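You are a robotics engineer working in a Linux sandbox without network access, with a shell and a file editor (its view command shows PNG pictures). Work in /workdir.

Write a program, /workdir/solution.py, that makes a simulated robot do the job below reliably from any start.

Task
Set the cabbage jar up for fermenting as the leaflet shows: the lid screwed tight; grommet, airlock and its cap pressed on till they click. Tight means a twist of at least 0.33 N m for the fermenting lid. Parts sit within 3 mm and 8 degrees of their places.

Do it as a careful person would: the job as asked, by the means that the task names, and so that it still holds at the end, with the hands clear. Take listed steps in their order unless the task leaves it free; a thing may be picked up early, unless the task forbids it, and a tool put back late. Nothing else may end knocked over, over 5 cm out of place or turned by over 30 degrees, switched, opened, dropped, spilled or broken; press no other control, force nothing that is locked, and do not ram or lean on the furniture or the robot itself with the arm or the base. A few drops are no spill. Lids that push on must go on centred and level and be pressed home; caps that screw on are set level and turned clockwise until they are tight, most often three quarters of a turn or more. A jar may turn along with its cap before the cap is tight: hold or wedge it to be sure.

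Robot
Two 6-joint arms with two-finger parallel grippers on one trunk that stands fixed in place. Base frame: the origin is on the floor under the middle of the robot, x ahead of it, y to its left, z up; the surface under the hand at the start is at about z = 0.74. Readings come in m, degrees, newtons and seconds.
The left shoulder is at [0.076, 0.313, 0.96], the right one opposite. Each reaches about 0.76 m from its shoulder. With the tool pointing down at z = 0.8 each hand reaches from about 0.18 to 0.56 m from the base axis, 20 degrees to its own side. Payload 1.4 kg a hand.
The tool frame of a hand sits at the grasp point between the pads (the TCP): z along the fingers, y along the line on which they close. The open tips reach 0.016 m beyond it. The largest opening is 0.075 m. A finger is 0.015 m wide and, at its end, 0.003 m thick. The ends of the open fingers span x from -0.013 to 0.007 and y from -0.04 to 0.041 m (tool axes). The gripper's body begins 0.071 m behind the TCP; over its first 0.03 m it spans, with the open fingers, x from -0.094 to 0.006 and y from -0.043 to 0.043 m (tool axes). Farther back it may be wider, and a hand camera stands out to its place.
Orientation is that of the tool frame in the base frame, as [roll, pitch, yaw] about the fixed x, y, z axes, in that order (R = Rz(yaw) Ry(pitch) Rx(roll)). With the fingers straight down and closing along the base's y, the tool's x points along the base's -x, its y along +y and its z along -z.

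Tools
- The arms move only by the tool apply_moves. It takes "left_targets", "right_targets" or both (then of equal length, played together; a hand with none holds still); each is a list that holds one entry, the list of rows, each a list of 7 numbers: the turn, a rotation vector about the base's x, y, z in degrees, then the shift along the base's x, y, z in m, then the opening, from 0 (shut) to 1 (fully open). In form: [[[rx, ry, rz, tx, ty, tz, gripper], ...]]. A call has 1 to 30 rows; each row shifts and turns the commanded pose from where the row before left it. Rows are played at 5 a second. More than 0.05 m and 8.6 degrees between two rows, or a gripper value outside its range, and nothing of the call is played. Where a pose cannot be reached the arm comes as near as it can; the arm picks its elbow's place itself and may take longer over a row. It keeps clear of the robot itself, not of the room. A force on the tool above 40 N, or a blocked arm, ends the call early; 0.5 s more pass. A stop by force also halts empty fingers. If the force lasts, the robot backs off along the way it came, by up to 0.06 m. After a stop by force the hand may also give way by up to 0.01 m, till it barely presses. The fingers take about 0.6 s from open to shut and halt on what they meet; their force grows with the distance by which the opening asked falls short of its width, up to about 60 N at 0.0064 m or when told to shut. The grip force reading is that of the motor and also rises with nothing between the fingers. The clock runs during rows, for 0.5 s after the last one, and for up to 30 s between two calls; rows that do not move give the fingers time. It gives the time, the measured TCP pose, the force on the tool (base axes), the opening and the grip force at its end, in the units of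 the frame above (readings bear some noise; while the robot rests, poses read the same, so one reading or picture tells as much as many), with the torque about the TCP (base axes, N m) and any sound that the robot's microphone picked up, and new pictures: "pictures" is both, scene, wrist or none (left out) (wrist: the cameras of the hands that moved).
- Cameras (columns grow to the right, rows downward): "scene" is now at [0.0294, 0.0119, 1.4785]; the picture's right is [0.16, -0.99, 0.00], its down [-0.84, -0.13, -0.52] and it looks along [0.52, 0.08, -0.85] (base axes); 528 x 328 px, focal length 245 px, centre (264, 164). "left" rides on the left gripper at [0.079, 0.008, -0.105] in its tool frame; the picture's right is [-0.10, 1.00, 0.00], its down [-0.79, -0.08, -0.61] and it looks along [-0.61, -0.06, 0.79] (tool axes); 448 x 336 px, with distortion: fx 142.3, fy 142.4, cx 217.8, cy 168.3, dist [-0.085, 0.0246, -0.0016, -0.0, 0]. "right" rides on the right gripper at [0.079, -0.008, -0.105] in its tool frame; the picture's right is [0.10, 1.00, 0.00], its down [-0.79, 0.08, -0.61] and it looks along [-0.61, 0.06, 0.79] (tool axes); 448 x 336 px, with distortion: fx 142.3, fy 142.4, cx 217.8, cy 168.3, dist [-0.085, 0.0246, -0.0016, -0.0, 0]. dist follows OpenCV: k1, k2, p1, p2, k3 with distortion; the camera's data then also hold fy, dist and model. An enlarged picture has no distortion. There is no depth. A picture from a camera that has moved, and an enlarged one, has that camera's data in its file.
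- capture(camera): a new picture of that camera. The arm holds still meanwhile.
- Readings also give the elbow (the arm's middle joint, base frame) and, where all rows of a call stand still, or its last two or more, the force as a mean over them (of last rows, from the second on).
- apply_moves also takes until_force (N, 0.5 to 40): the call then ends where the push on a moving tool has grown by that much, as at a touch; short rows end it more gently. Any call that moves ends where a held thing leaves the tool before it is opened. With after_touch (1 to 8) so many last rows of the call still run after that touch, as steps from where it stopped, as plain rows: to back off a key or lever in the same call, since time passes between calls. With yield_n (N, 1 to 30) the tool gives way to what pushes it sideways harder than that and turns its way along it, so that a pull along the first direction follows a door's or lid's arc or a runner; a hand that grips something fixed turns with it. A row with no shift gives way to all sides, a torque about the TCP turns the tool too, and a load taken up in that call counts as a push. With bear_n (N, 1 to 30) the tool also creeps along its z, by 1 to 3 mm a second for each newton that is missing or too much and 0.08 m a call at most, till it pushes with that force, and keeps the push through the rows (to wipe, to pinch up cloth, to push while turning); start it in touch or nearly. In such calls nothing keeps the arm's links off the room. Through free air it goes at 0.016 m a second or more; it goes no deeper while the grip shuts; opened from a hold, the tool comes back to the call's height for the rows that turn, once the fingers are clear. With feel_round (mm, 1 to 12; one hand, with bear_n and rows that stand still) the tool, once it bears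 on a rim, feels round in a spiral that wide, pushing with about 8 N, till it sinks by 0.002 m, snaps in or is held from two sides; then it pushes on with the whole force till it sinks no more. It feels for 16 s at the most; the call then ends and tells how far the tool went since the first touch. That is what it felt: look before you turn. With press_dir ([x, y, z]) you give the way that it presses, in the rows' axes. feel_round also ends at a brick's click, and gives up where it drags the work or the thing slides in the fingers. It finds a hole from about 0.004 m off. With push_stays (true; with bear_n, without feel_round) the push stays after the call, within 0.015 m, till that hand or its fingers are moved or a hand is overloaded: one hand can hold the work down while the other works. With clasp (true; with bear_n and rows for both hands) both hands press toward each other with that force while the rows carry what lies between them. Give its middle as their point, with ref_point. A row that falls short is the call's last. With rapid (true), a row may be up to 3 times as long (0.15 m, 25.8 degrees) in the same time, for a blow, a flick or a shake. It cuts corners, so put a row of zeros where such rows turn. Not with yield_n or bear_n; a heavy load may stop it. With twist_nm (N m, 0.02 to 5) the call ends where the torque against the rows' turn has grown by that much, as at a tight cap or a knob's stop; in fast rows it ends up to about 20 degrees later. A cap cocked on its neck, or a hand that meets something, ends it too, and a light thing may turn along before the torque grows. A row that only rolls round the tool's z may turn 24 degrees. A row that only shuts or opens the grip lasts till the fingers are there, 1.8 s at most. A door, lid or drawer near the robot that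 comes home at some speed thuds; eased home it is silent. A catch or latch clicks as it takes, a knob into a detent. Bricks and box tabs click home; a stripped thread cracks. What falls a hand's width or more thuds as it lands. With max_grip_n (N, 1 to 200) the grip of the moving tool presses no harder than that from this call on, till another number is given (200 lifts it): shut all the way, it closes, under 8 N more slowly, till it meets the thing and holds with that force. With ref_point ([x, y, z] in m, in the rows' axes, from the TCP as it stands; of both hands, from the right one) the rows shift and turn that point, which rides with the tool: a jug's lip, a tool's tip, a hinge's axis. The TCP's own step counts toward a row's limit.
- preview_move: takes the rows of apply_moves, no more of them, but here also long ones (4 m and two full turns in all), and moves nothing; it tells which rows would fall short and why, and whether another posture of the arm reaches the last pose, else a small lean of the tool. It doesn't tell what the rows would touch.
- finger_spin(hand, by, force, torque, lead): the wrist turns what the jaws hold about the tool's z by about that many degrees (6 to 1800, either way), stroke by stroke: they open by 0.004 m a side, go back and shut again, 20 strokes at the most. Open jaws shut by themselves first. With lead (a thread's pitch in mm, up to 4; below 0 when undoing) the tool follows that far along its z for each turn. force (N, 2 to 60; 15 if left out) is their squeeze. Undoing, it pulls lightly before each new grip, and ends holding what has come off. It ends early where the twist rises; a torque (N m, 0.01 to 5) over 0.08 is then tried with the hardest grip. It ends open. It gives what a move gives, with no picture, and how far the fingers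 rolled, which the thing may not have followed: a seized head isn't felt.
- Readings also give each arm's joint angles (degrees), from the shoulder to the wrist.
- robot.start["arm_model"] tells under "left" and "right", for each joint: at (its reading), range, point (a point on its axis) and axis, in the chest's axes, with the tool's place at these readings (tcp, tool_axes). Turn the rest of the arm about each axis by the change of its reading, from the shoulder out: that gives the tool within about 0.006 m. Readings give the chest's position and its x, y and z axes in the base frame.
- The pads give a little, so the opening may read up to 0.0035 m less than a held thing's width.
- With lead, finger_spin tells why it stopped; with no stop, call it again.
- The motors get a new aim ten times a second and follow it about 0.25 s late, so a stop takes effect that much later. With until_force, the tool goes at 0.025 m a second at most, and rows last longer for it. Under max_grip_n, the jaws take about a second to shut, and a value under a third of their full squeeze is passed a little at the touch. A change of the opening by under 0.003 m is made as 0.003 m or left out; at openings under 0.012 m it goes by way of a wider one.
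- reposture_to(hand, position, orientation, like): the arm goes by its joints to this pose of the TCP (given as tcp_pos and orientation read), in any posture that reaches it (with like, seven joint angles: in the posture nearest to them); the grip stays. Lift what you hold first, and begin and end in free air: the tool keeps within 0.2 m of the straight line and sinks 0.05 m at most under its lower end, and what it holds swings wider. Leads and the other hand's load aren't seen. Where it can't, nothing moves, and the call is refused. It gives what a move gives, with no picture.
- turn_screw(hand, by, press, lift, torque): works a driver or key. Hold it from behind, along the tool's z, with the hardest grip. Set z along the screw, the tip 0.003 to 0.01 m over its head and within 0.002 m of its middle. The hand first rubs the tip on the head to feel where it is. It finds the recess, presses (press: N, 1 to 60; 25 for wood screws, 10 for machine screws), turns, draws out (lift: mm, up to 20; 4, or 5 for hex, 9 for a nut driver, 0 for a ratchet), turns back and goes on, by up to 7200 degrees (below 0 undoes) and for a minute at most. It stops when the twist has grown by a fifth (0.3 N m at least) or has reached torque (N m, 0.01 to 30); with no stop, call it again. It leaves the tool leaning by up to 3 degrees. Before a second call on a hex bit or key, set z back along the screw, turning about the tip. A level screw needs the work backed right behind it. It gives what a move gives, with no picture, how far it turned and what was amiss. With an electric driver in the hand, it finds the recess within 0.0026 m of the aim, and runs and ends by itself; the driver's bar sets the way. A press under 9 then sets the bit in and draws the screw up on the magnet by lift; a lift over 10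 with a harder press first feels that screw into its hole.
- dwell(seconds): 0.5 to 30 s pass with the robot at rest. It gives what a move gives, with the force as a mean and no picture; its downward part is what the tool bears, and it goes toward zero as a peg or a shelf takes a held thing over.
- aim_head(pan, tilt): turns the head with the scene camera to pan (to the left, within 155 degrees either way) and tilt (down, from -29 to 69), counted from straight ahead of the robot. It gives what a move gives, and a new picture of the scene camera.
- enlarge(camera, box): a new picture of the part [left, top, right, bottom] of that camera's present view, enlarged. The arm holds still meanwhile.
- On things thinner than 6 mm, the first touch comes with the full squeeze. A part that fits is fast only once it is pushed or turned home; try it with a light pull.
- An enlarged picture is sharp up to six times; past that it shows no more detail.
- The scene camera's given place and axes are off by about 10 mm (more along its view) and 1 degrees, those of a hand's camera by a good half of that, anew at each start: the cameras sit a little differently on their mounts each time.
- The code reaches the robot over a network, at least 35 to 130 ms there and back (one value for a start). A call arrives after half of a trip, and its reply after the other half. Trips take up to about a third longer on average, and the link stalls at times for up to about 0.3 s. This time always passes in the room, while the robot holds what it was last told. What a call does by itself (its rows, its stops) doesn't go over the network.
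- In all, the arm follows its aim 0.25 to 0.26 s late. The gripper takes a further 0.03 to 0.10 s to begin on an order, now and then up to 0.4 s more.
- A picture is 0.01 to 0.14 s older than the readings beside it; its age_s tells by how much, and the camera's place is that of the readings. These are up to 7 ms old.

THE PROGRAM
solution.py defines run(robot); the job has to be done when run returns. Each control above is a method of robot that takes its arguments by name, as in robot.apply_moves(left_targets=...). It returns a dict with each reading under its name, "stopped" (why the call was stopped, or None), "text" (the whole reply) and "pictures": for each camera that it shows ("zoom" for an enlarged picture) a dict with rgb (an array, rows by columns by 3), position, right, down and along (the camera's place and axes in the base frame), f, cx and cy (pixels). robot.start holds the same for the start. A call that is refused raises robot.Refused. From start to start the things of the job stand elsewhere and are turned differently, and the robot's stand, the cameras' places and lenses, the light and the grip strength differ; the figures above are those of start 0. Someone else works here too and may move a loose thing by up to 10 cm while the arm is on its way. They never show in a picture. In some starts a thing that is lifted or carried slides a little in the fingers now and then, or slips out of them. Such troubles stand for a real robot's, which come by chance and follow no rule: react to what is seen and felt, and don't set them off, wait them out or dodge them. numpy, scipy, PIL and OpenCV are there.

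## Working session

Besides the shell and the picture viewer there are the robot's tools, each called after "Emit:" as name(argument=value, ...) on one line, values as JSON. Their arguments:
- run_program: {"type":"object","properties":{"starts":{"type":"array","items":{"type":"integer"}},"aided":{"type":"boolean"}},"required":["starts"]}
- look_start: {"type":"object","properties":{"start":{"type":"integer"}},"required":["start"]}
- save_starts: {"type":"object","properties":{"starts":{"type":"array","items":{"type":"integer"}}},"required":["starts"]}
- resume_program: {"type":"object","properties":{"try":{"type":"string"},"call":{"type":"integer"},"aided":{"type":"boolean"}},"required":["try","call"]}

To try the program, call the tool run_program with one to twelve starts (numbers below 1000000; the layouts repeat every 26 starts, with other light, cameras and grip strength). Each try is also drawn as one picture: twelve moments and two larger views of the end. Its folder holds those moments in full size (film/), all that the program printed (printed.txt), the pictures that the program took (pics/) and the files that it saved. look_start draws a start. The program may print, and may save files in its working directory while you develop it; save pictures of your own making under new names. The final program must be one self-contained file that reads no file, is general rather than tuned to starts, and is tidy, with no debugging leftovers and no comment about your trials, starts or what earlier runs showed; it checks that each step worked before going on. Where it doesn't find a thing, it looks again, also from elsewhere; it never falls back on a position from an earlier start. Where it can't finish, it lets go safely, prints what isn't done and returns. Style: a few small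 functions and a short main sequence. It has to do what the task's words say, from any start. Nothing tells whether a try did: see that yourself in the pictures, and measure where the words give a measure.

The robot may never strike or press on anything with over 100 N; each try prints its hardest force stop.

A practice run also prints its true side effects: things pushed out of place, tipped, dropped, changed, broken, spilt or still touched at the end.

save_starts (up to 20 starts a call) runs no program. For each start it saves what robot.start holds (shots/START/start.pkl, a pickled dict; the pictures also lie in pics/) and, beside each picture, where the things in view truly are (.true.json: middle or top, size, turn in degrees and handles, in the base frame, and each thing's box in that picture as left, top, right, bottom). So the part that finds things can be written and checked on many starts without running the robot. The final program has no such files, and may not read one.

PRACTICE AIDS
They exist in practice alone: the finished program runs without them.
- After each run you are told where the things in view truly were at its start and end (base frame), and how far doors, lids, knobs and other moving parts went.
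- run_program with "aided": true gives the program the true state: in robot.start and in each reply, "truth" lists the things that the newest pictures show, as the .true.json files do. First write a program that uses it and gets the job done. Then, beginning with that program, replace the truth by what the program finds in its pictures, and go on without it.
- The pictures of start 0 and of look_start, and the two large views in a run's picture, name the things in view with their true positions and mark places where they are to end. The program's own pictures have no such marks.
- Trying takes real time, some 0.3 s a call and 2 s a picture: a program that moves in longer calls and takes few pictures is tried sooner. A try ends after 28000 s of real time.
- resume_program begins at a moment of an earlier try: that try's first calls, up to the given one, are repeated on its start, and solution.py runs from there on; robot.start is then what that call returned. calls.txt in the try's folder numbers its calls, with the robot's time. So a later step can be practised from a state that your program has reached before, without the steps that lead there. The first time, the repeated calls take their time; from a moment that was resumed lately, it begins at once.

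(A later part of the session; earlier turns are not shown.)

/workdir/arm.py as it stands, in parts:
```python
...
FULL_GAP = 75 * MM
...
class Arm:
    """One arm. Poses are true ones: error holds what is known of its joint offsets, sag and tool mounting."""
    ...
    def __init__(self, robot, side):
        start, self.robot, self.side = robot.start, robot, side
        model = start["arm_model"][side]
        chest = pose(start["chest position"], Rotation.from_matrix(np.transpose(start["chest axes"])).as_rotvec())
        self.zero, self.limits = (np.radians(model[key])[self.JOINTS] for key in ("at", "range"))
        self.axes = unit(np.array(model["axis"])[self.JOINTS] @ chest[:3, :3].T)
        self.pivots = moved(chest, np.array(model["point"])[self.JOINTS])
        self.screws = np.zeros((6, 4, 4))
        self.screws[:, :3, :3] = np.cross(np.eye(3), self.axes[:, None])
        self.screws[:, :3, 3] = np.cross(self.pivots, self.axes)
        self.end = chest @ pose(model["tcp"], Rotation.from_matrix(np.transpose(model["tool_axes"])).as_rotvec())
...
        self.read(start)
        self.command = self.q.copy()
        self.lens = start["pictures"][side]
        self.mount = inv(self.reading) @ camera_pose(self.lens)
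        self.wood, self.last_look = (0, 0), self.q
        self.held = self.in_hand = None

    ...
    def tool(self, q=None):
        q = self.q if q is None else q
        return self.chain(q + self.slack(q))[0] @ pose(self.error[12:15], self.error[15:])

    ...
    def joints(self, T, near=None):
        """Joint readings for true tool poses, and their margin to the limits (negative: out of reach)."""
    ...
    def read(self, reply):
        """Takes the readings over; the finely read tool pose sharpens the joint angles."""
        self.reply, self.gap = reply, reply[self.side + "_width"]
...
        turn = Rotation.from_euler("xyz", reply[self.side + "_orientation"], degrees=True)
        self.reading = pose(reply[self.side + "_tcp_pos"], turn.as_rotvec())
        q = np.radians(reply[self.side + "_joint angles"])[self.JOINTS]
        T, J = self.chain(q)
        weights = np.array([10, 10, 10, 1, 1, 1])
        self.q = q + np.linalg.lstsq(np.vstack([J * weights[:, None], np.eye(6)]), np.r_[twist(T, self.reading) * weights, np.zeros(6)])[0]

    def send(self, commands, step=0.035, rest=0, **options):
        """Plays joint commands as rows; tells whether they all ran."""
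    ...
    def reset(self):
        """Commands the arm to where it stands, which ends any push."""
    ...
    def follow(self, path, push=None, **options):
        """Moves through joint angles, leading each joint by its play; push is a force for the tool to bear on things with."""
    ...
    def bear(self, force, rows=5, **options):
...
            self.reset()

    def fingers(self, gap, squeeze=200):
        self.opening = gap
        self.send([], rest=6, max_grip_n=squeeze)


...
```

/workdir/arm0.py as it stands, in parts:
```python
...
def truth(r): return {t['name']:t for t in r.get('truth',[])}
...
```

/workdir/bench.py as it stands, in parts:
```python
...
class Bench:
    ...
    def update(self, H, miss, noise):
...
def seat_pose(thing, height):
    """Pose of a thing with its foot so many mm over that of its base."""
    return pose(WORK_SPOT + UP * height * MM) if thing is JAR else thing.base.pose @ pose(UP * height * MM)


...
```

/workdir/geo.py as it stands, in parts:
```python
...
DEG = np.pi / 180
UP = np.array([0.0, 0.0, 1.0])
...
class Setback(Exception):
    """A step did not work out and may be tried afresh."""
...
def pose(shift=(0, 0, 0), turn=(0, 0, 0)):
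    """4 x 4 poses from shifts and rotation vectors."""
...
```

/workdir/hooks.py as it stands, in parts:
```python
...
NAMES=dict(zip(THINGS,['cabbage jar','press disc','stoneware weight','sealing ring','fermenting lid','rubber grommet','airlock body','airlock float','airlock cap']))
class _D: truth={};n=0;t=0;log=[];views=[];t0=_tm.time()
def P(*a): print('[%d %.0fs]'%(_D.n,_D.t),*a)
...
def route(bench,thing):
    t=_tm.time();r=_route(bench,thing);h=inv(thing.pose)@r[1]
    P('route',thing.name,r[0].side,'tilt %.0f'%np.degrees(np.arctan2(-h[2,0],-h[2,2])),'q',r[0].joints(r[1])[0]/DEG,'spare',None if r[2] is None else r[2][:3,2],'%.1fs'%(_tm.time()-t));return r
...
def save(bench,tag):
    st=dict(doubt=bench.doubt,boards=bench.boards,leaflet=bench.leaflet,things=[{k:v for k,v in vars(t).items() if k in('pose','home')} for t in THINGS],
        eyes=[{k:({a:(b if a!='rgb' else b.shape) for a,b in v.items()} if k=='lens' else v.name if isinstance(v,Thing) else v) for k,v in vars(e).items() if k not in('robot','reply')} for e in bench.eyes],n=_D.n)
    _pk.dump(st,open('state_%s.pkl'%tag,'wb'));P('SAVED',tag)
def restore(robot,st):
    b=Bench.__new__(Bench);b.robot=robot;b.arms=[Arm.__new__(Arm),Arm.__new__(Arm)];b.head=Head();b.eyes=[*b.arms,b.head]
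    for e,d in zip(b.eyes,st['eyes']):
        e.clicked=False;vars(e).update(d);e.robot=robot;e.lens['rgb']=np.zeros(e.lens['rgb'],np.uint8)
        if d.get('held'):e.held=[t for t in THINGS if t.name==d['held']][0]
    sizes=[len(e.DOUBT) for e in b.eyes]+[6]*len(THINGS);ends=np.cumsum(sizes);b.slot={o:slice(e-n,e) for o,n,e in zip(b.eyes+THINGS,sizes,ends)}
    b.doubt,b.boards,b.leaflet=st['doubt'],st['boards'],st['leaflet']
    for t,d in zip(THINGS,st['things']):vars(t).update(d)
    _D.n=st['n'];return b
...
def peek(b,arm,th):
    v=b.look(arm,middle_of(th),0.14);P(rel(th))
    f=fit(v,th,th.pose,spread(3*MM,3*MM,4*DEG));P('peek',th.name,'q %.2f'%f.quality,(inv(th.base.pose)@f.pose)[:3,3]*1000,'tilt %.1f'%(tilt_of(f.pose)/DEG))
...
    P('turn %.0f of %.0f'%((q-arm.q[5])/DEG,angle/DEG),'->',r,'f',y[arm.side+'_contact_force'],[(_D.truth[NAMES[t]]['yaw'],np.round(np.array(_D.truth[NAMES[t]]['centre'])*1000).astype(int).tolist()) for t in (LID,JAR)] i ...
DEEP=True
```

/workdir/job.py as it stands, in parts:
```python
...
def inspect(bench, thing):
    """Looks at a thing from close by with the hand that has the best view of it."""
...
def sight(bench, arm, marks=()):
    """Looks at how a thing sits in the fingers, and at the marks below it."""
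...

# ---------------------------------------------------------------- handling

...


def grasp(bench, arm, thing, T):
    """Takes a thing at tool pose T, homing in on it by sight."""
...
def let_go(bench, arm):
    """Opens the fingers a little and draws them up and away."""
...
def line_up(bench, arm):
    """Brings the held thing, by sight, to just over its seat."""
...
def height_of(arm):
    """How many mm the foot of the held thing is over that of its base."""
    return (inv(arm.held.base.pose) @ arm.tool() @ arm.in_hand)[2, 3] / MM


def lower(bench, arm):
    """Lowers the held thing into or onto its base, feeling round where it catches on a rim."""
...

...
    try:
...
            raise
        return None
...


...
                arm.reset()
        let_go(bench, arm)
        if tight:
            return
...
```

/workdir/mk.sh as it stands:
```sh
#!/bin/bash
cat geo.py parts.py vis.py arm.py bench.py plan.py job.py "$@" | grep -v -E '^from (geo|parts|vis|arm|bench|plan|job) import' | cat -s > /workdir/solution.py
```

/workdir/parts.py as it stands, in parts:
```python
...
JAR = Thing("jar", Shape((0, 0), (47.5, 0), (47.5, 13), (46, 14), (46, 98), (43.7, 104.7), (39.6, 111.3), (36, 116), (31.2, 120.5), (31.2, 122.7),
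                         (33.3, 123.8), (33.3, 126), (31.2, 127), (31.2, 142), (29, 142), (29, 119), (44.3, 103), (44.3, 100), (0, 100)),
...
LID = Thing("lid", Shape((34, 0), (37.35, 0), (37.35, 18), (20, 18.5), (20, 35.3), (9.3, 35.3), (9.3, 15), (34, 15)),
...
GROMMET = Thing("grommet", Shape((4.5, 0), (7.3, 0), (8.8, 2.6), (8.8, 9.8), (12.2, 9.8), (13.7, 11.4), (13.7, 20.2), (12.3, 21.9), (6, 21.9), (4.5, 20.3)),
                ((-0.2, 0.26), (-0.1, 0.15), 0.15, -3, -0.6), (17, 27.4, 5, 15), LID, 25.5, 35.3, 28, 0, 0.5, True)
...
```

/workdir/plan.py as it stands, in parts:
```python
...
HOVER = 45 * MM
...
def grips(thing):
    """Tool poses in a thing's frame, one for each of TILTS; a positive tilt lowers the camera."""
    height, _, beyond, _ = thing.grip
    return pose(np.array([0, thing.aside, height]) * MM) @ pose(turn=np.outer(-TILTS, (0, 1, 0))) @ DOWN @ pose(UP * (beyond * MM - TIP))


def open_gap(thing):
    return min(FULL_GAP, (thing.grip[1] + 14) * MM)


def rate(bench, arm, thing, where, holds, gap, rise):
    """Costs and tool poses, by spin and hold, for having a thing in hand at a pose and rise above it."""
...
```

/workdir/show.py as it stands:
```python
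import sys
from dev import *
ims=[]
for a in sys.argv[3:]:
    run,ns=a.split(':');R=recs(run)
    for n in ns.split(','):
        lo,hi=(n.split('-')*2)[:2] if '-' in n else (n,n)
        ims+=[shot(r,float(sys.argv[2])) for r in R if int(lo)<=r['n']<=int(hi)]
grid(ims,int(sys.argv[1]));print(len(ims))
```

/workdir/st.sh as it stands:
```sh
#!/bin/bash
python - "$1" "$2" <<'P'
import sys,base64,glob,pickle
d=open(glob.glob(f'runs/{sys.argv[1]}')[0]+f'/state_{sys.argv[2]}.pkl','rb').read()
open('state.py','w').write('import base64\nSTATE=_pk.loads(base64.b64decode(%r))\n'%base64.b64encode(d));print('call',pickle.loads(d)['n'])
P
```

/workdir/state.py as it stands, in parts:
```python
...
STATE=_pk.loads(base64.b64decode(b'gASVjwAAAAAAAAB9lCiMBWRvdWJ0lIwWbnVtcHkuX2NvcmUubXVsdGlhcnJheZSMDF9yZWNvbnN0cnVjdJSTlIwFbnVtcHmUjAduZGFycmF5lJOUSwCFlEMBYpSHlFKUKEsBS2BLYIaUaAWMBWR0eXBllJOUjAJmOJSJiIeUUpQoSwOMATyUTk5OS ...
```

```bash
cd /workdir && python - <<'E'
s=open('arm.py').read()
s=s.replace('''        self.reply, self.gap = reply, reply[self.side + "_width"]
''','''        self.reply, self.gap = reply, reply[self.side + "_width"]
        self.clicked |= "click" in reply["text"]
''').replace("self.error, self.bias, self.opening = np.zeros(18), np.zeros(6), FULL_GAP","self.error, self.bias, self.opening, self.clicked = np.zeros(18), np.zeros(6), FULL_GAP, False")
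s=s.replace("    Arm.clicked=False\n","")
s=s.replace('''        """Bears down with a force; gives the robot's report."""
        self.send([], rest=rows, bear_n=force, press_dir=[0, 0, -1], **options)
        report = self.reply["text"]
        self.pressed = self.tool()
        self.reset()
        return report
''','''        """Bears down with a force for a while."""
        if self.send([], rest=rows, bear_n=force, press_dir=[0, 0, -1], **options):
            self.reset()
''')
open('arm.py','w').write(s)
s=open('hooks.py').read()
s=s.replace("vars(e).update(d);","e.clicked=False;vars(e).update(d);")
open('hooks.py','w').write(s)
s=open('parts.py').read()
s=s.replace("(28, 40, 6, 35), JAR, 129, 144.5, 137, 5)","(28, 40, 5, 40), JAR, 128.3, 144.4, 135, 5, weight=0.5)")
open('parts.py','w').write(s)
s=open('job.py').read()
s+='''

def turn_lid(arm, angle, press, **options):
    """Turns the held lid clockwise, bearing on it; gives the twist that is left on it, or None if the twist ended the turn."""
    centre = pose((arm.tool() @ arm.in_hand)[:3, 3])
    turns = pose(turn=np.outer(np.linspace(0, -angle, 2 + int(angle / (5 * DEG)))[1:], UP))
    path, margin = arm.joints(centre @ turns @ inv(centre) @ arm.tool(), arm.q)
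    try:
        arm.follow(path[np.minimum.accumulate(margin) > 0], push=-UP * press, **options)
    except Setback as stop:
        if "torque" not in str(stop):
            raise
        return None
    return arm.reply[arm.side + "_wrist_torque"][2]


def screw_down(bench, arm):
    """Screws the lid on, stroke by stroke, till it takes the twist that is asked, with some to spare."""
    for stroke in range(8):
        cost, T = rate(bench, arm, LID, LID.pose, grips(LID)[:1], open_gap(LID), HOVER)
        roll = arm.joints(T[:, 0])[0][:, 5]
        grasp(bench, arm, LID, T[np.argmin(cost[:, 0] + 20 * abs(roll - 90 * DEG)), 0])
        arm.fingers(0, 60)
        tight = False
        while arm.q[5] > -75 * DEG and not tight:
            if turn_lid(arm, min(arm.q[5] + 90 * DEG, 60 * DEG), 14, twist_nm=0.2) is None:
                twists = [turn_lid(arm, 7 * DEG, 22, rest=2)]
                tight = twists[0] > TIGHT
                arm.reset()
        let_go(bench, arm)
        if tight:
            return
    raise Setback("the lid does not get tight")
'''
s=s.replace("# ---------------------------------------------------------------- handling\n","# ---------------------------------------------------------------- handling\n\nTIGHT = 0.55\n\n")
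open('job.py','w').write(s)
s=open('hooks.py').read()
s+='''_turn=turn_lid
def turn_lid(arm,angle,press,**o):
    q=arm.q[5];r=_turn(arm,angle,press,**o);y=arm.reply
    if DEEP:arm.robot.enlarge(camera='scene',box=[200,150,360,250])
    P('turn %.0f of %.0f'%((q-arm.q[5])/DEG,angle/DEG),'->',r,'f',y[arm.side+'_contact_force'],[(_D.truth[NAMES[t]]['yaw'],np.round(np.array(_D.truth[NAMES[t]]['centre'])*1000).astype(int).tolist()) for t in (LID,JAR)] if DEEP else '');return r
DEEP=True
'''
open('hooks.py','w').write(s)
E
cat > exp/e8.py <<'E'
@guarded
def run(robot):
    b=restore(robot,STATE);arm=b.arms[0];let_go(b,arm);screw_down(b,arm);th=LID;peek(b,arm,th);th.home=True;th.pose=seat_pose(th,th.seat);save(b,'lid')
    th=GROMMET;inspect(b,th);arm,T,sp=route(b,th);grasp(b,arm,th,T);P('gap %.1f'%(arm.gap*1000));line_up(b,arm);save(b,'over')
    lower(b,arm);P('height %.1f'%height_of(arm))
    for f in (10,20,30):
        arm.bear(f,15);P(f,'height %.1f'%height_of(arm),arm.clicked,arm.gap)
        if arm.clicked:break
    sight(b,arm,[LID]);let_go(b,arm);peek(b,arm,th);th.home=True;th.pose=seat_pose(th,th.seat);save(b,'grommet')
E
./st.sh 017_start0 on; ./mk.sh hooks.py state.py exp/e8.py
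```

```text
call 209
```

Emit:
resume_program(try="017_start0", call=209, aided=true)

```text
start 0: the program ran to its end; ended at 288 s after 0 calls; force stops 0; side effects: kraut lid is still touched; picture: runs/021_start0/film.png
truly, at the start (base frame, m): cabbage jar middle [0.425, 0.108, 0.811], turned 18.0 degrees; press disc middle [0.42, 0.219, 0.768], turned 166.0 degrees; stoneware weight middle [0.543, 0.213, 0.764], turned -166.0 degrees; sealing ring middle [0.447, 0.31, 0.76], turned -90.0 degrees; airlock float middle [0.504, 0.02, 0.758], turned 168.0 degrees; fermenting lid middle [0.552, 0.31, 0.766], turned -90.0 degrees; rubber grommet middle [0.56, -0.066, 0.759], turned -40.0 degrees; airlock body middle [0.401, -0.137, 0.765], turned -102.0 degrees; airlock cap middle [0.445, -0.037, 0.756], turned 62.0 degrees; red hose plug middle [0.438, -0.441, 0.756], turned 5.0 degrees; green hose plug middle [0.438, -0.401, 0.756], turned -15.0 degrees; red hose plug middle [0.438, -0.479, 0.756], turned -19.0 degrees; green hose plug middle [0.438, -0.363, 0.756], turned 10.0 degrees; black hose plug middle [0.438, 0.583, 0.756], turned -37.0 degrees; black hose plug middle [0.438, 0.621, 0.756], turned 36.0 degrees; long hose board middle [0.552, -0.46, 0.744], turned -90.0 degrees
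truly, at the end (base frame, m): cabbage jar middle [0.252, -0.021, 0.811], turned -12.0 degrees; airlock float middle [0.504, 0.02, 0.758], turned 168.0 degrees; fermenting lid middle [0.252, -0.02, 0.893], turned -167.0 degrees; rubber grommet middle [0.56, -0.066, 0.759], turned -40.0 degrees; airlock body middle [0.401, -0.137, 0.765], turned -102.0 degrees; airlock cap middle [0.445, -0.037, 0.756], turned 62.0 degrees; green hose plug middle [0.438, -0.401, 0.756], turned -15.0 degrees; red hose plug middle [0.438, -0.441, 0.756], turned 5.0 degrees; green hose plug middle [0.438, -0.363, 0.756], turned 10.0 degrees; red hose plug middle [0.438, -0.479, 0.756], turned -19.0 degrees; airlock board middle [0.502, -0.07, 0.753], turned -90.0 degrees; long hose board middle [0.552, -0.46, 0.744], turned -90.0 degrees; green hose middle [0.576, -0.381, 0.752]; red hose middle [0.576, -0.461, 0.752]; jar weight board middle [0.502, 0.27, 0.748], turned -90.0 degrees
Traceback (most recent call last):
  File "solution.py", line 1087, in run
    try:f(Spy(robot))
        ~^^^^^^^^^^^^
  File "solution.py", line 1105, in run
    b=restore(robot,STATE);arm=b.arms[0];let_go(b,arm);screw_down(b,arm);th=LID;peek(b,arm,th);th.home=True;th.pose=seat_pose(th,th.seat);save(b,'lid')
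                                         ~~~~~~^^^^^^^
  File "solution.py", line 935, in let_go
    arm.reset()
    ~~~~~~~~~^^
  File "solution.py", line 492, in reset
    self.read(self.robot.reposture_to(hand=self.side, position=self.reply[self.side + "_tcp_pos"], orientation=self.reply[self.side + "_orientation"],
                                                               ^^^^^^^^^^
AttributeError: 'Arm' object has no attribute 'reply'

[209 0s] real 0 s, 0 views
```

```bash
cd /workdir && sed -i 's/e.clicked=False;vars(e).update(d);/e.clicked=False;e.reply=robot.start;vars(e).update(d);/' hooks.py && ./mk.sh hooks.py state.py exp/e8.py
```

```text
(no output)
```

Emit:
resume_program(try="017_start0", call=209, aided=true)

```text
start 0: the program ran to its end; ended at 458 s after 122 calls; force stops 0; side effects: kraut bung is still touched; picture: runs/022_start0/film.png
truly, at the start (base frame, m): cabbage jar middle [0.425, 0.108, 0.811], turned 18.0 degrees; press disc middle [0.42, 0.219, 0.768], turned 166.0 degrees; stoneware weight middle [0.543, 0.213, 0.764], turned -166.0 degrees; sealing ring middle [0.447, 0.31, 0.76], turned -90.0 degrees; airlock float middle [0.504, 0.02, 0.758], turned 168.0 degrees; fermenting lid middle [0.552, 0.31, 0.766], turned -90.0 degrees; rubber grommet middle [0.56, -0.066, 0.759], turned -40.0 degrees; airlock body middle [0.401, -0.137, 0.765], turned -102.0 degrees; airlock cap middle [0.445, -0.037, 0.756], turned 62.0 degrees; red hose plug middle [0.438, -0.441, 0.756], turned 5.0 degrees; green hose plug middle [0.438, -0.401, 0.756], turned -15.0 degrees; red hose plug middle [0.438, -0.479, 0.756], turned -19.0 degrees; green hose plug middle [0.438, -0.363, 0.756], turned 10.0 degrees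; black hose plug middle [0.438, 0.583, 0.756], turned -37.0 degrees; black hose plug middle [0.438, 0.621, 0.756], turned 36.0 degrees; long hose board middle [0.552, -0.46, 0.744], turned -90.0 degrees
truly, at the end (base frame, m): cabbage jar middle [0.274, -0.029, 0.811], turned -65.0 degrees; airlock float middle [0.504, 0.02, 0.758], turned 168.0 degrees; fermenting lid middle [0.274, -0.029, 0.886], turned 135.0 degrees; rubber grommet middle [0.252, -0.021, 0.95], turned -11.0 degrees; airlock body middle [0.401, -0.137, 0.765], turned -102.0 degrees; airlock cap middle [0.445, -0.037, 0.756], turned 62.0 degrees; jar weight board middle [0.502, 0.27, 0.748], turned -90.0 degrees; airlock board middle [0.502, -0.07, 0.753], turned -90.0 degrees; black hose middle [0.542, 0.602, 0.753]; short hose board middle [0.552, 0.64, 0.744], turned -90.0 degrees; yellow hose middle [0.575, 0.678, 0.752]; green hose plug middle [0.438, -0.363, 0.756], turned 10.0 degrees
f 60 -> None f [-0.7, 0.6, -0.1] [(174.0, [245, -21, 886]), (-25.0, [245, -21, 811])]
[293 410s] turn 4 of 7 -> 0.5 f [-1.8, 3.8, 18.7] [(171.0, [248, -21, 886]), (-29.0, [248, -21, 811])]
[295 412s]    >> apply_moves stopped in row 4 (left hand): the torque grew by the amount asked; the commanded pose is now the measured one
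[297 413s] turn 7 of 60 -> None f [-0.5, 0.3, 3.0] [(164.0, [253, -23, 886]), (-36.0, [253, -23, 811])]
[299 415s] turn 6 of 7 -> 0.25 f [0.9, 3.8, 18.0] [(158.0, [257, -24, 886]), (-42.0, [257, -24, 811])]
[301 417s]    >> apply_moves stopped in row 5 (left hand): the torque grew by the amount asked; the commanded pose is now the measured one
[303 418s] turn 9 of 60 -> None f [-1.0, 0.7, 0.0] [(149.0, [264, -26, 886]), (-51.0, [264, -26, 811])]
[305 420s] turn 5 of 7 -> 0.31 f [1.0, 4.0, 18.4] [(144.0, [268, -27, 886]), (-56.0, [268, -27, 811])]
[307 422s]    >> apply_moves stopped in row 4 (left hand): the torque grew by the amount asked; the commanded pose is now the measured one
[309 423s] turn 5 of 60 -> None f [0.1, 0.5, 2.0] [(138.0, [271, -28, 886]), (-62.0, [271, -28, 811])]
[311 425s] turn 3 of 7 -> 0.62 f [-1.4, 3.0, 18.0] [(135.0, [274, -29, 886]), (-65.0, [274, -29, 811])]
[316 430s] TRUE lid rel [0.0 0.0] foot 128 tilt 0 yaw 135 jar [274.0 -29.0 811.0] yaw -65
[316 430s] peek lid q 0.75 [ 20.3  -9.7 130.1] tilt 1.3
[316 430s] SAVED lid
[319 439s]   see right grommet q 0.89 step 7.6 err [ 3.0 -3.7 -2.3] tilt 1.1/0
[319 439s] route grommet right tilt 24 q [23.9 61.1 59.2 37.5 86.6 -2.2] spare None 0.6s
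[323 446s]   see right grommet q 0.89 step 3.5 err [ 2.9 -0.4 -2.0] tilt 1.2/0
[327 453s] gap 22.6
[329 455s] sight grommet q 0.71 moved [-1.3  1.0  2.5] 1.8 deg tilt 3.2
[331 458s] sight grommet q 0.74 moved [ 0.8 -0.1  2.2] 0.6 deg tilt 0.8 off [-2.0 -0.1 69.5] mid [-1.8 -0.0] TRUE grommet rel [-22.0   9.0] foot 200 tilt 2 yaw -11 jar [274.0 -29.0 811.0] yaw -65
Traceback (most recent call last):
  File "solution.py", line 1087, in run
    try:f(Spy(robot))
        ~^^^^^^^^^^^^
  File "solution.py", line 1106, in run
    th=GROMMET;inspect(b,th);arm,T,sp=route(b,th);grasp(b,arm,th,T);P('gap %.1f'%(arm.gap*1000));line_up(b,arm);save(b,'over')
                                                                                                 ~~~~~~~^^^^^^^
  File "solution.py", line 966, in line_up
    raise Setback("the jar is not where it was")
<run_path>.Setback: the jar is not where it was

[331 458s] real 270 s, 12 views
```

```bash
cd /workdir && grep -v '>>' runs/022_start0/printed.txt | head -22 | cut -c1-170; python show.py 2 1 022_start0:329-331
```

```text
[223 313s] turn 24 of 60 -> None f [-1.6, 1.9, 2.5] [(169.0, [253, -21, 892]), (-11.0, [252, -21, 811])]
[225 314s] turn 6 of 7 -> 0.09 f [-0.9, 1.6, 18.5] [(163.0, [252, -21, 892]), (-11.0, [252, -21, 811])]
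[229 318s] turn 12 of 60 -> None f [0.9, 1.2, 4.8] [(150.0, [252, -21, 892]), (-11.0, [252, -21, 811])]
[231 320s] turn 6 of 7 -> 0.09 f [-3.1, 2.1, 17.8] [(143.0, [252, -21, 892]), (-11.0, [252, -21, 811])]
[234 325s] turn 52 of 60 -> 0.08 f [2.1, -1.8, 10.7] [(84.0, [252, -21, 891]), (-11.0, [252, -21, 811])]
[236 328s] turn 54 of 60 -> 0.08 f [1.9, -1.6, 9.9] [(26.0, [252, -21, 890]), (-11.0, [252, -21, 811])]
[238 330s] turn 19 of 19 -> 0.09 f [1.3, -2.2, 12.3] [(7.0, [252, -21, 889]), (-11.0, [252, -21, 811])]
[252 357s] turn 7 of 60 -> None f [-0.6, 1.2, 3.4] [(0.0, [252, -21, 889]), (-11.0, [252, -21, 811])]
[254 359s] turn 7 of 7 -> 0.1 f [-3.2, 2.6, 19.0] [(-7.0, [252, -21, 889]), (-11.0, [252, -21, 811])]
[258 362s] turn 15 of 60 -> None f [-1.2, 1.0, 1.8] [(-23.0, [253, -21, 889]), (-11.0, [252, -21, 811])]
[260 364s] turn 6 of 7 -> 0.08 f [-1.1, 2.7, 18.4] [(-29.0, [252, -21, 889]), (-11.0, [252, -21, 811])]
[264 367s] turn 5 of 60 -> None f [0.8, 1.5, 3.9] [(-35.0, [252, -21, 889]), (-11.0, [252, -21, 811])]
[266 369s] turn 7 of 7 -> 0.12 f [-3.3, 3.6, 16.8] [(-42.0, [252, -21, 888]), (-11.0, [252, -21, 811])]
[269 374s] turn 52 of 60 -> 0.14 f [3.8, -1.7, 12.0] [(-102.0, [252, -21, 887]), (-11.0, [252, -21, 811])]
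[271 377s] turn 53 of 60 -> 0.11 f [1.8, -1.4, 10.3] [(-161.0, [252, -21, 886]), (-11.0, [252, -21, 811])]
[274 380s] turn 18 of 29 -> None f [0.7, -1.5, 0.4] [(-179.0, [247, -21, 886]), (-19.0, [247, -21, 811])]
[276 381s] turn 5 of 7 -> 0.44 f [1.8, -3.5, 17.8] [(176.0, [243, -21, 886]), (-24.0, [243, -21, 811])]
[291 408s] turn 2 of 60 -> None f [-0.7, 0.6, -0.1] [(174.0, [245, -21, 886]), (-25.0, [245, -21, 811])]
[293 410s] turn 4 of 7 -> 0.5 f [-1.8, 3.8, 18.7] [(171.0, [248, -21, 886]), (-29.0, [248, -21, 811])]
[297 413s] turn 7 of 60 -> None f [-0.5, 0.3, 3.0] [(164.0, [253, -23, 886]), (-36.0, [253, -23, 811])]
[299 415s] turn 6 of 7 -> 0.25 f [0.9, 3.8, 18.0] [(158.0, [257, -24, 886]), (-42.0, [257, -24, 811])]
[303 418s] turn 9 of 60 -> None f [-1.0, 0.7, 0.0] [(149.0, [264, -26, 886]), (-51.0, [264, -26, 811])]
2
```

View /workdir/pics/a.png

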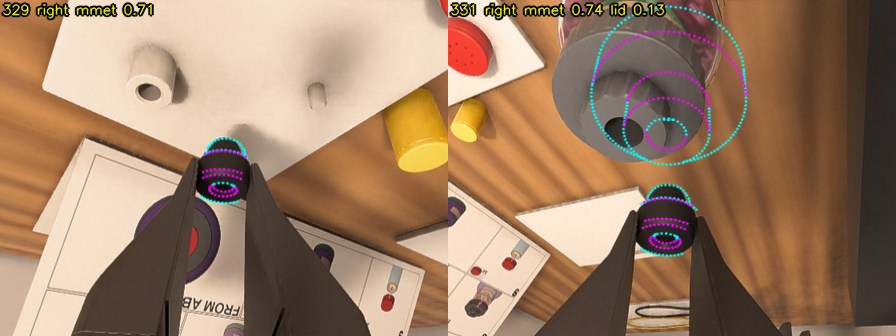

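```bash
cd /workdir && ls && wc -l *.py && cat mk.sh st.sh && cat geo.py parts.py
```

```text
arm.py
arm0.py
bench.py
cal.pkl
dev.py
dims.py
exp
geo.py
hooks.py
job.py
kin.py
lib.py
mk.sh
parts.py
pics
plan.py
runs
sheet.py
shots
show.py
solution.py
st.sh
start0
state.py
t1.py
t10.py
t11.py
t12.py
t13.py
t14.py
t2.py
t3.py
t4.py
t5.py
t6.py
t7.py
t8.py
t9.py
vis.py
vis0.py
   204 arm.py
    67 arm0.py
   167 bench.py
    39 dev.py
    41 dims.py
   141 geo.py
    83 hooks.py
   238 job.py
    28 kin.py
    66 lib.py
    48 parts.py
   100 plan.py
    14 sheet.py
     9 show.py
  1111 solution.py
     2 state.py
    17 t1.py
    12 t10.py
    15 t11.py
    26 t12.py
    22 t13.py
    14 t14.py
    27 t2.py
    19 t3.py
    27 t4.py
    12 t5.py
    20 t6.py
    17 t7.py
    20 t8.py
    19 t9.py
   202 vis.py
   127 vis0.py
  2954 total
#!/bin/bash
cat geo.py parts.py vis.py arm.py bench.py plan.py job.py "$@" | grep -v -E '^from (geo|parts|vis|arm|bench|plan|job) import' | cat -s > /workdir/solution.py
#!/bin/bash
python - "$1" "$2" <<'P'
import sys,base64,glob,pickle
d=open(glob.glob(f'runs/{sys.argv[1]}')[0]+f'/state_{sys.argv[2]}.pkl','rb').read()
open('state.py','w').write('import base64\nSTATE=_pk.loads(base64.b64decode(%r))\n'%base64.b64encode(d));print('call',pickle.loads(d)['n'])
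P
"""Sets the cabbage jar up for fermenting, in the order of the leaflet."""
from dataclasses import dataclass
from functools import lru_cache

import cv2
import numpy as np
from numpy.linalg import inv, norm, solve
from scipy.spatial.transform import Rotation

MM = 0.001
DEG = np.pi / 180
UP = np.array([0.0, 0.0, 1.0])
TABLE = 0.74
BOARD = TABLE + 8 * MM
RANDOM = np.random.default_rng(0)


class Setback(Exception):
    """A step did not work out and may be tried afresh."""


# ---------------------------------------------------------------- geometry

def unit(v):
    return v / (norm(v, axis=-1, keepdims=True) + 1e-12)


def pose(shift=(0, 0, 0), turn=(0, 0, 0)):
    """4 x 4 poses from shifts and rotation vectors."""
    shift, turn = np.broadcast_arrays(np.array(shift, float), np.array(turn, float))
    T = np.zeros(shift.shape[:-1] + (4, 4))
    T[..., :3, :3] = Rotation.from_rotvec(np.array(turn).reshape(-1, 3)).as_matrix().reshape(T[..., :3, :3].shape)
    T[..., :3, 3], T[..., 3, 3] = shift, 1
    return T


def twist(A, B):
    """Shift and turn, in base axes, that take pose A to pose B."""
    R = B[..., :3, :3] @ A[..., :3, :3].swapaxes(-1, -2)
    turn = Rotation.from_matrix(R.reshape(-1, 3, 3)).as_rotvec().reshape(R.shape[:-1])
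    return np.concatenate([B[..., :3, 3] - A[..., :3, 3], turn], -1)


def nudged(T, change):
    result = pose(turn=change[3:]) @ T
    result[:3, 3] = T[:3, 3] + change[:3]
    return result


def lever(offset):
    """Carries a twist from one point of a body to another."""
    A = np.eye(6)
    A[:3, 3:] = np.cross(offset, np.eye(3))
    return A


def moved(T, points):
    return points @ T[..., :3, :3].swapaxes(-1, -2) + T[..., None, :3, 3]


def raised(T, height):
    return pose(UP * height) @ T


def leaning(tilt, heading):
    """Turn that leans the z axis by tilt toward heading."""
    return pose(turn=np.multiply.outer(heading, UP)) @ pose(turn=np.multiply.outer(tilt, [0, 1, 0]))


def spun_like(T, other):
    """Pose T, spun about its z axis so as to differ least from another."""
    R = T[:3, :3].T @ other[:3, :3]
    return T @ pose(turn=UP * np.arctan2(R[1, 0] - R[0, 1], R[0, 0] + R[1, 1]))


def tilt_of(T):
    return np.arccos(np.clip(T[..., 2, 2], -1, 1))


def spread(across, height, tilt):
    return np.diag([across, across, height, tilt, tilt, tilt]) ** 2


class Shape:
    """A body of revolution, from its outline as (radius, height) in mm, anticlockwise."""
    GRID, BORDER = 0.25 * MM, 120

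    def __init__(self, *outline):
        self.outline = np.array(outline) * MM
        self.radius, self.height = self.outline.max(0)
        self.middle = UP * (self.height + self.outline[:, 1].min()) / 2
        along = unit(np.roll(self.outline, -1, 0) - self.outline)
        self.normals = np.c_[along[:, 1], -along[:, 0]]
        solid = np.zeros((int(self.height / self.GRID) + 2 * self.BORDER, int(self.radius / self.GRID) + self.BORDER), np.uint8)
        cv2.fillPoly(solid, [np.round(self.outline / self.GRID + [0, self.BORDER]).astype(np.int32)], 1)
        self.field = (cv2.distanceTransform(1 - solid, cv2.DIST_L2, 5) - cv2.distanceTransform(solid, cv2.DIST_L2, 5)) * self.GRID
        angle = np.linspace(0, 2 * np.pi, 25)
        r, z = self.outline[:, :1], self.outline[:, 1:]
        self.mesh = np.stack([r * np.cos(angle), r * np.sin(angle), z + 0 * angle], -1)
        self.points = self.mesh[:, :-1:2].reshape(-1, 3)

    def distance(self, points):
        cell = np.stack([points[..., 2] / self.GRID + self.BORDER, np.hypot(points[..., 0], points[..., 1]) / self.GRID], -1)
        inside = np.clip(cell, 0, np.array(self.field.shape) - 1)
        i = (inside + 0.5).astype(int)
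        return self.field[i[..., 0], i[..., 1]] + norm(cell - inside, axis=-1) * self.GRID

    def resting(self, turn, middle, floor):
        """Pose with the given turn, over the given middle, on a level floor."""
        T = pose(middle) @ turn @ pose(-self.middle)
        return raised(T, floor - moved(T, self.points)[:, 2].min())

    def edges(self, eye, step):
        """Points, tangents and weights of the outlines and creases seen from eye."""
        reach, bearing = np.hypot(*eye[:2]), np.arctan2(eye[1], eye[0])
        rows = []
        for i, (r, z) in enumerate(self.outline):
            if r == 0:
                continue
            before, after = self.normals[i - 1], self.normals[i]
            angle = np.linspace(0, 2 * np.pi, int(max(12, 2 * np.pi * r / step)), endpoint=False)
            a, b = (n[0] * (reach * np.cos(angle - bearing) - r) + n[1] * (eye[2] - z) > 0 for n in (before, after))
            convex = before[0] * after[1] > before[1] * after[0]
            weight = np.where(a & b, 0.4 * (before @ after < 0.8), (a ^ b) & convex)
            rows.append(np.stack(np.broadcast_arrays(r, z, angle, 0, 1, 0, weight, i, 0), 1)[weight > 0])
            dr, dz = self.outline[(i + 1) % len(self.outline)] - (r, z)
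            graze = (r - after[1] * (eye[2] - z) / after[0]) / reach if after[0] > 0.05 else 1
            if abs(graze) < 1:
                t = np.arange(0.5, max(1, np.hypot(dr, dz) / step)) / max(1, np.hypot(dr, dz) / step)
                rows += [np.stack(np.broadcast_arrays(r + t * dr, z + t * dz, bearing + side * np.arccos(graze), dr, 0, dz, 1, i, t), 1)
                         for side in (-1, 1)]
        self.rows = np.vstack(rows)
        r, z, angle, dr, around, dz, weight = self.rows.T[:7]
        cos, sin = np.cos(angle), np.sin(angle)
        points = np.c_[r * cos, r * sin, z]
        tangents = unit(np.c_[dr * cos - around * sin, dr * sin + around * cos, dz])
        run = 0.8 * MM + 2 * np.hypot(self.radius, self.height / 2) * np.linspace(0, 1, 60)[:, None] ** 1.5
        seen = self.distance(points[:, None] + run * unit(eye - points)[:, None]).min(1) > -0.4 * MM
        self.rows = self.rows[seen]
        return points[seen], tangents[seen], weight[seen]

from geo import *

# ---------------------------------------------------------------- the things of the job

@dataclass(eq=False)
class Thing:
    """A part: its look, how it is gripped, where it belongs (lengths in mm) and what is known of its pose."""
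    name: str
    shape: Shape
    colour: tuple = None      # palest and deepest (red, blue) against the table's, tolerance, least and most brightness
    grip: tuple = None        # height of the pinch on its axis, width there, reach of the tips beyond, squeeze in N
    base: "Thing" = None      # what it goes onto
    seat: float = 0           # height of its foot over that of its base when it is home
    entry: float = 0          # that height where the two first meet
    release: float = 0        # that height where the fingers let go
    tilt: float = 0           # lean of the hand, in degrees, that suits the fitting best
    fussy: float = 1          # how much that lean matters
    lies: bool = False        # whether it can rest on its side
    contrast: float = 0.018   # least slope of brightness or colour that counts as one of its edges
    aside: float = 0          # distance of the pinch from its axis
    weight: float = 0         # in N
    core: Shape = None        # what shows the colour, if not the whole shape
    pose: np.ndarray = None
    home: bool = False


JAR = Thing("jar", Shape((0, 0), (47.5, 0), (47.5, 13), (46, 14), (46, 98), (43.7, 104.7), (39.6, 111.3), (36, 116), (31.2, 120.5), (31.2, 122.7),
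                         (33.3, 123.8), (33.3, 126), (31.2, 127), (31.2, 142), (29, 142), (29, 119), (44.3, 103), (44.3, 100), (0, 100)),
            ((0.1, 0.32), (0.42, 0.52), 0.17, -1.6, 0.4), (131, 65, 8, 60), tilt=10, weight=9, core=Shape((0, 78), (44, 78), (44, 100), (0, 100)))
DISC = Thing("press disc", Shape((0, 0), (27.5, 0), (27.5, 2.9), (4.9, 2.9), (4.9, 36.5), (3.5, 39.2), (0, 39.2)),
             ((-0.42, 0.08), (-0.95, -0.18), 0.17, -1.5, 0.6), (33, 9.7, 6, 25), JAR, 100, 142, 100, 15, contrast=0.014)
WEIGHT = Thing("weight", Shape((5.4, 0), (24.5, 0), (25.3, 1), (25.3, 14), (23.6, 16.2), (12.8, 16.2), (12.8, 31.3), (11.4, 33), (5.4, 33)),
               ((-0.135, 0.11), (-0.1, 0.04), 0.055, -1, 0.7), (28, 25.6, 5, 35), JAR, 103, 139, 103, 15, contrast=0.014, weight=0.8)
RING = Thing("sealing ring", Shape((25.8, 0), (27.7, 0), (28.2, 4.9), (32.45, 4.9), (32.45, 7.3), (25.8, 7.3)),
             ((0.43, 0.06), (0.7, -0.13), 0.14, -1.3, 0.6), (6, 6.6, 4.5, 10), JAR, 137.2, 142, 137.2, 10, contrast=0.03, aside=29.1)
LID = Thing("lid", Shape((34, 0), (37.35, 0), (37.35, 18), (20, 18.5), (20, 35.3), (9.3, 35.3), (9.3, 15), (34, 15)),
            ((-0.25, 0.28), (-0.2, 0.22), 0.1, -1.3, 0), (28, 40, 5, 40), JAR, 128.3, 144.4, 135, 5, weight=0.5)
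GROMMET = Thing("grommet", Shape((4.5, 0), (7.3, 0), (8.8, 2.6), (8.8, 9.8), (12.2, 9.8), (13.7, 11.4), (13.7, 20.2), (12.3, 21.9), (6, 21.9), (4.5, 20.3)),
                ((-0.2, 0.26), (-0.1, 0.15), 0.15, -3, -0.6), (17, 27.4, 5, 15), LID, 25.5, 35.3, 28, 0, 0.5, True)
BODY = Thing("airlock body", Shape((0, 0), (3.3, 0), (4.4, 1.6), (4.4, 18.1), (8, 18.1), (8, 20.9), (18.1, 27.3), (18.1, 84), (16.5, 84), (16.5, 31), (0, 31)),
             ((-0.34, 0.33), (-0.54, 0.46), 0.09, -0.6, 1), (55, 36, 9, 20), GROMMET, 3.8, 22, 5, 55, 0.5, True,
             core=Shape((0, 24), (18, 27), (18, 84), (0, 84)))
FLOAT = Thing("airlock float", Shape((10.3, 0), (12, 0), (12, 35.5), (0, 35.5), (0, 33), (10.3, 33)),
              ((-0.06, -0.45), (0.03, -1.6), 0.25, -1.5, 0.8), (29, 24, 5, 10), BODY, 35, 84, 65, 10, 0.2, True, 0.06)
CAP = Thing("airlock cap", Shape((18.5, 0), (20.4, 0), (20.4, 15.8), (0, 15.8), (0, 13), (18.5, 13)),
            ((0.35, 0.19), (1.15, 0.08), 0.15, -1.6, 0.5), (9.5, 41, 5, 15), BODY, 72, 84, 76, 0, 0.5, contrast=0.03)
THINGS = [JAR, DISC, WEIGHT, RING, LID, GROMMET, BODY, FLOAT, CAP]
MARKS = {DISC: [JAR], WEIGHT: [JAR, DISC], RING: [JAR], LID: [JAR, RING], GROMMET: [LID], BODY: [LID, GROMMET], FLOAT: [BODY], CAP: [BODY]}
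```

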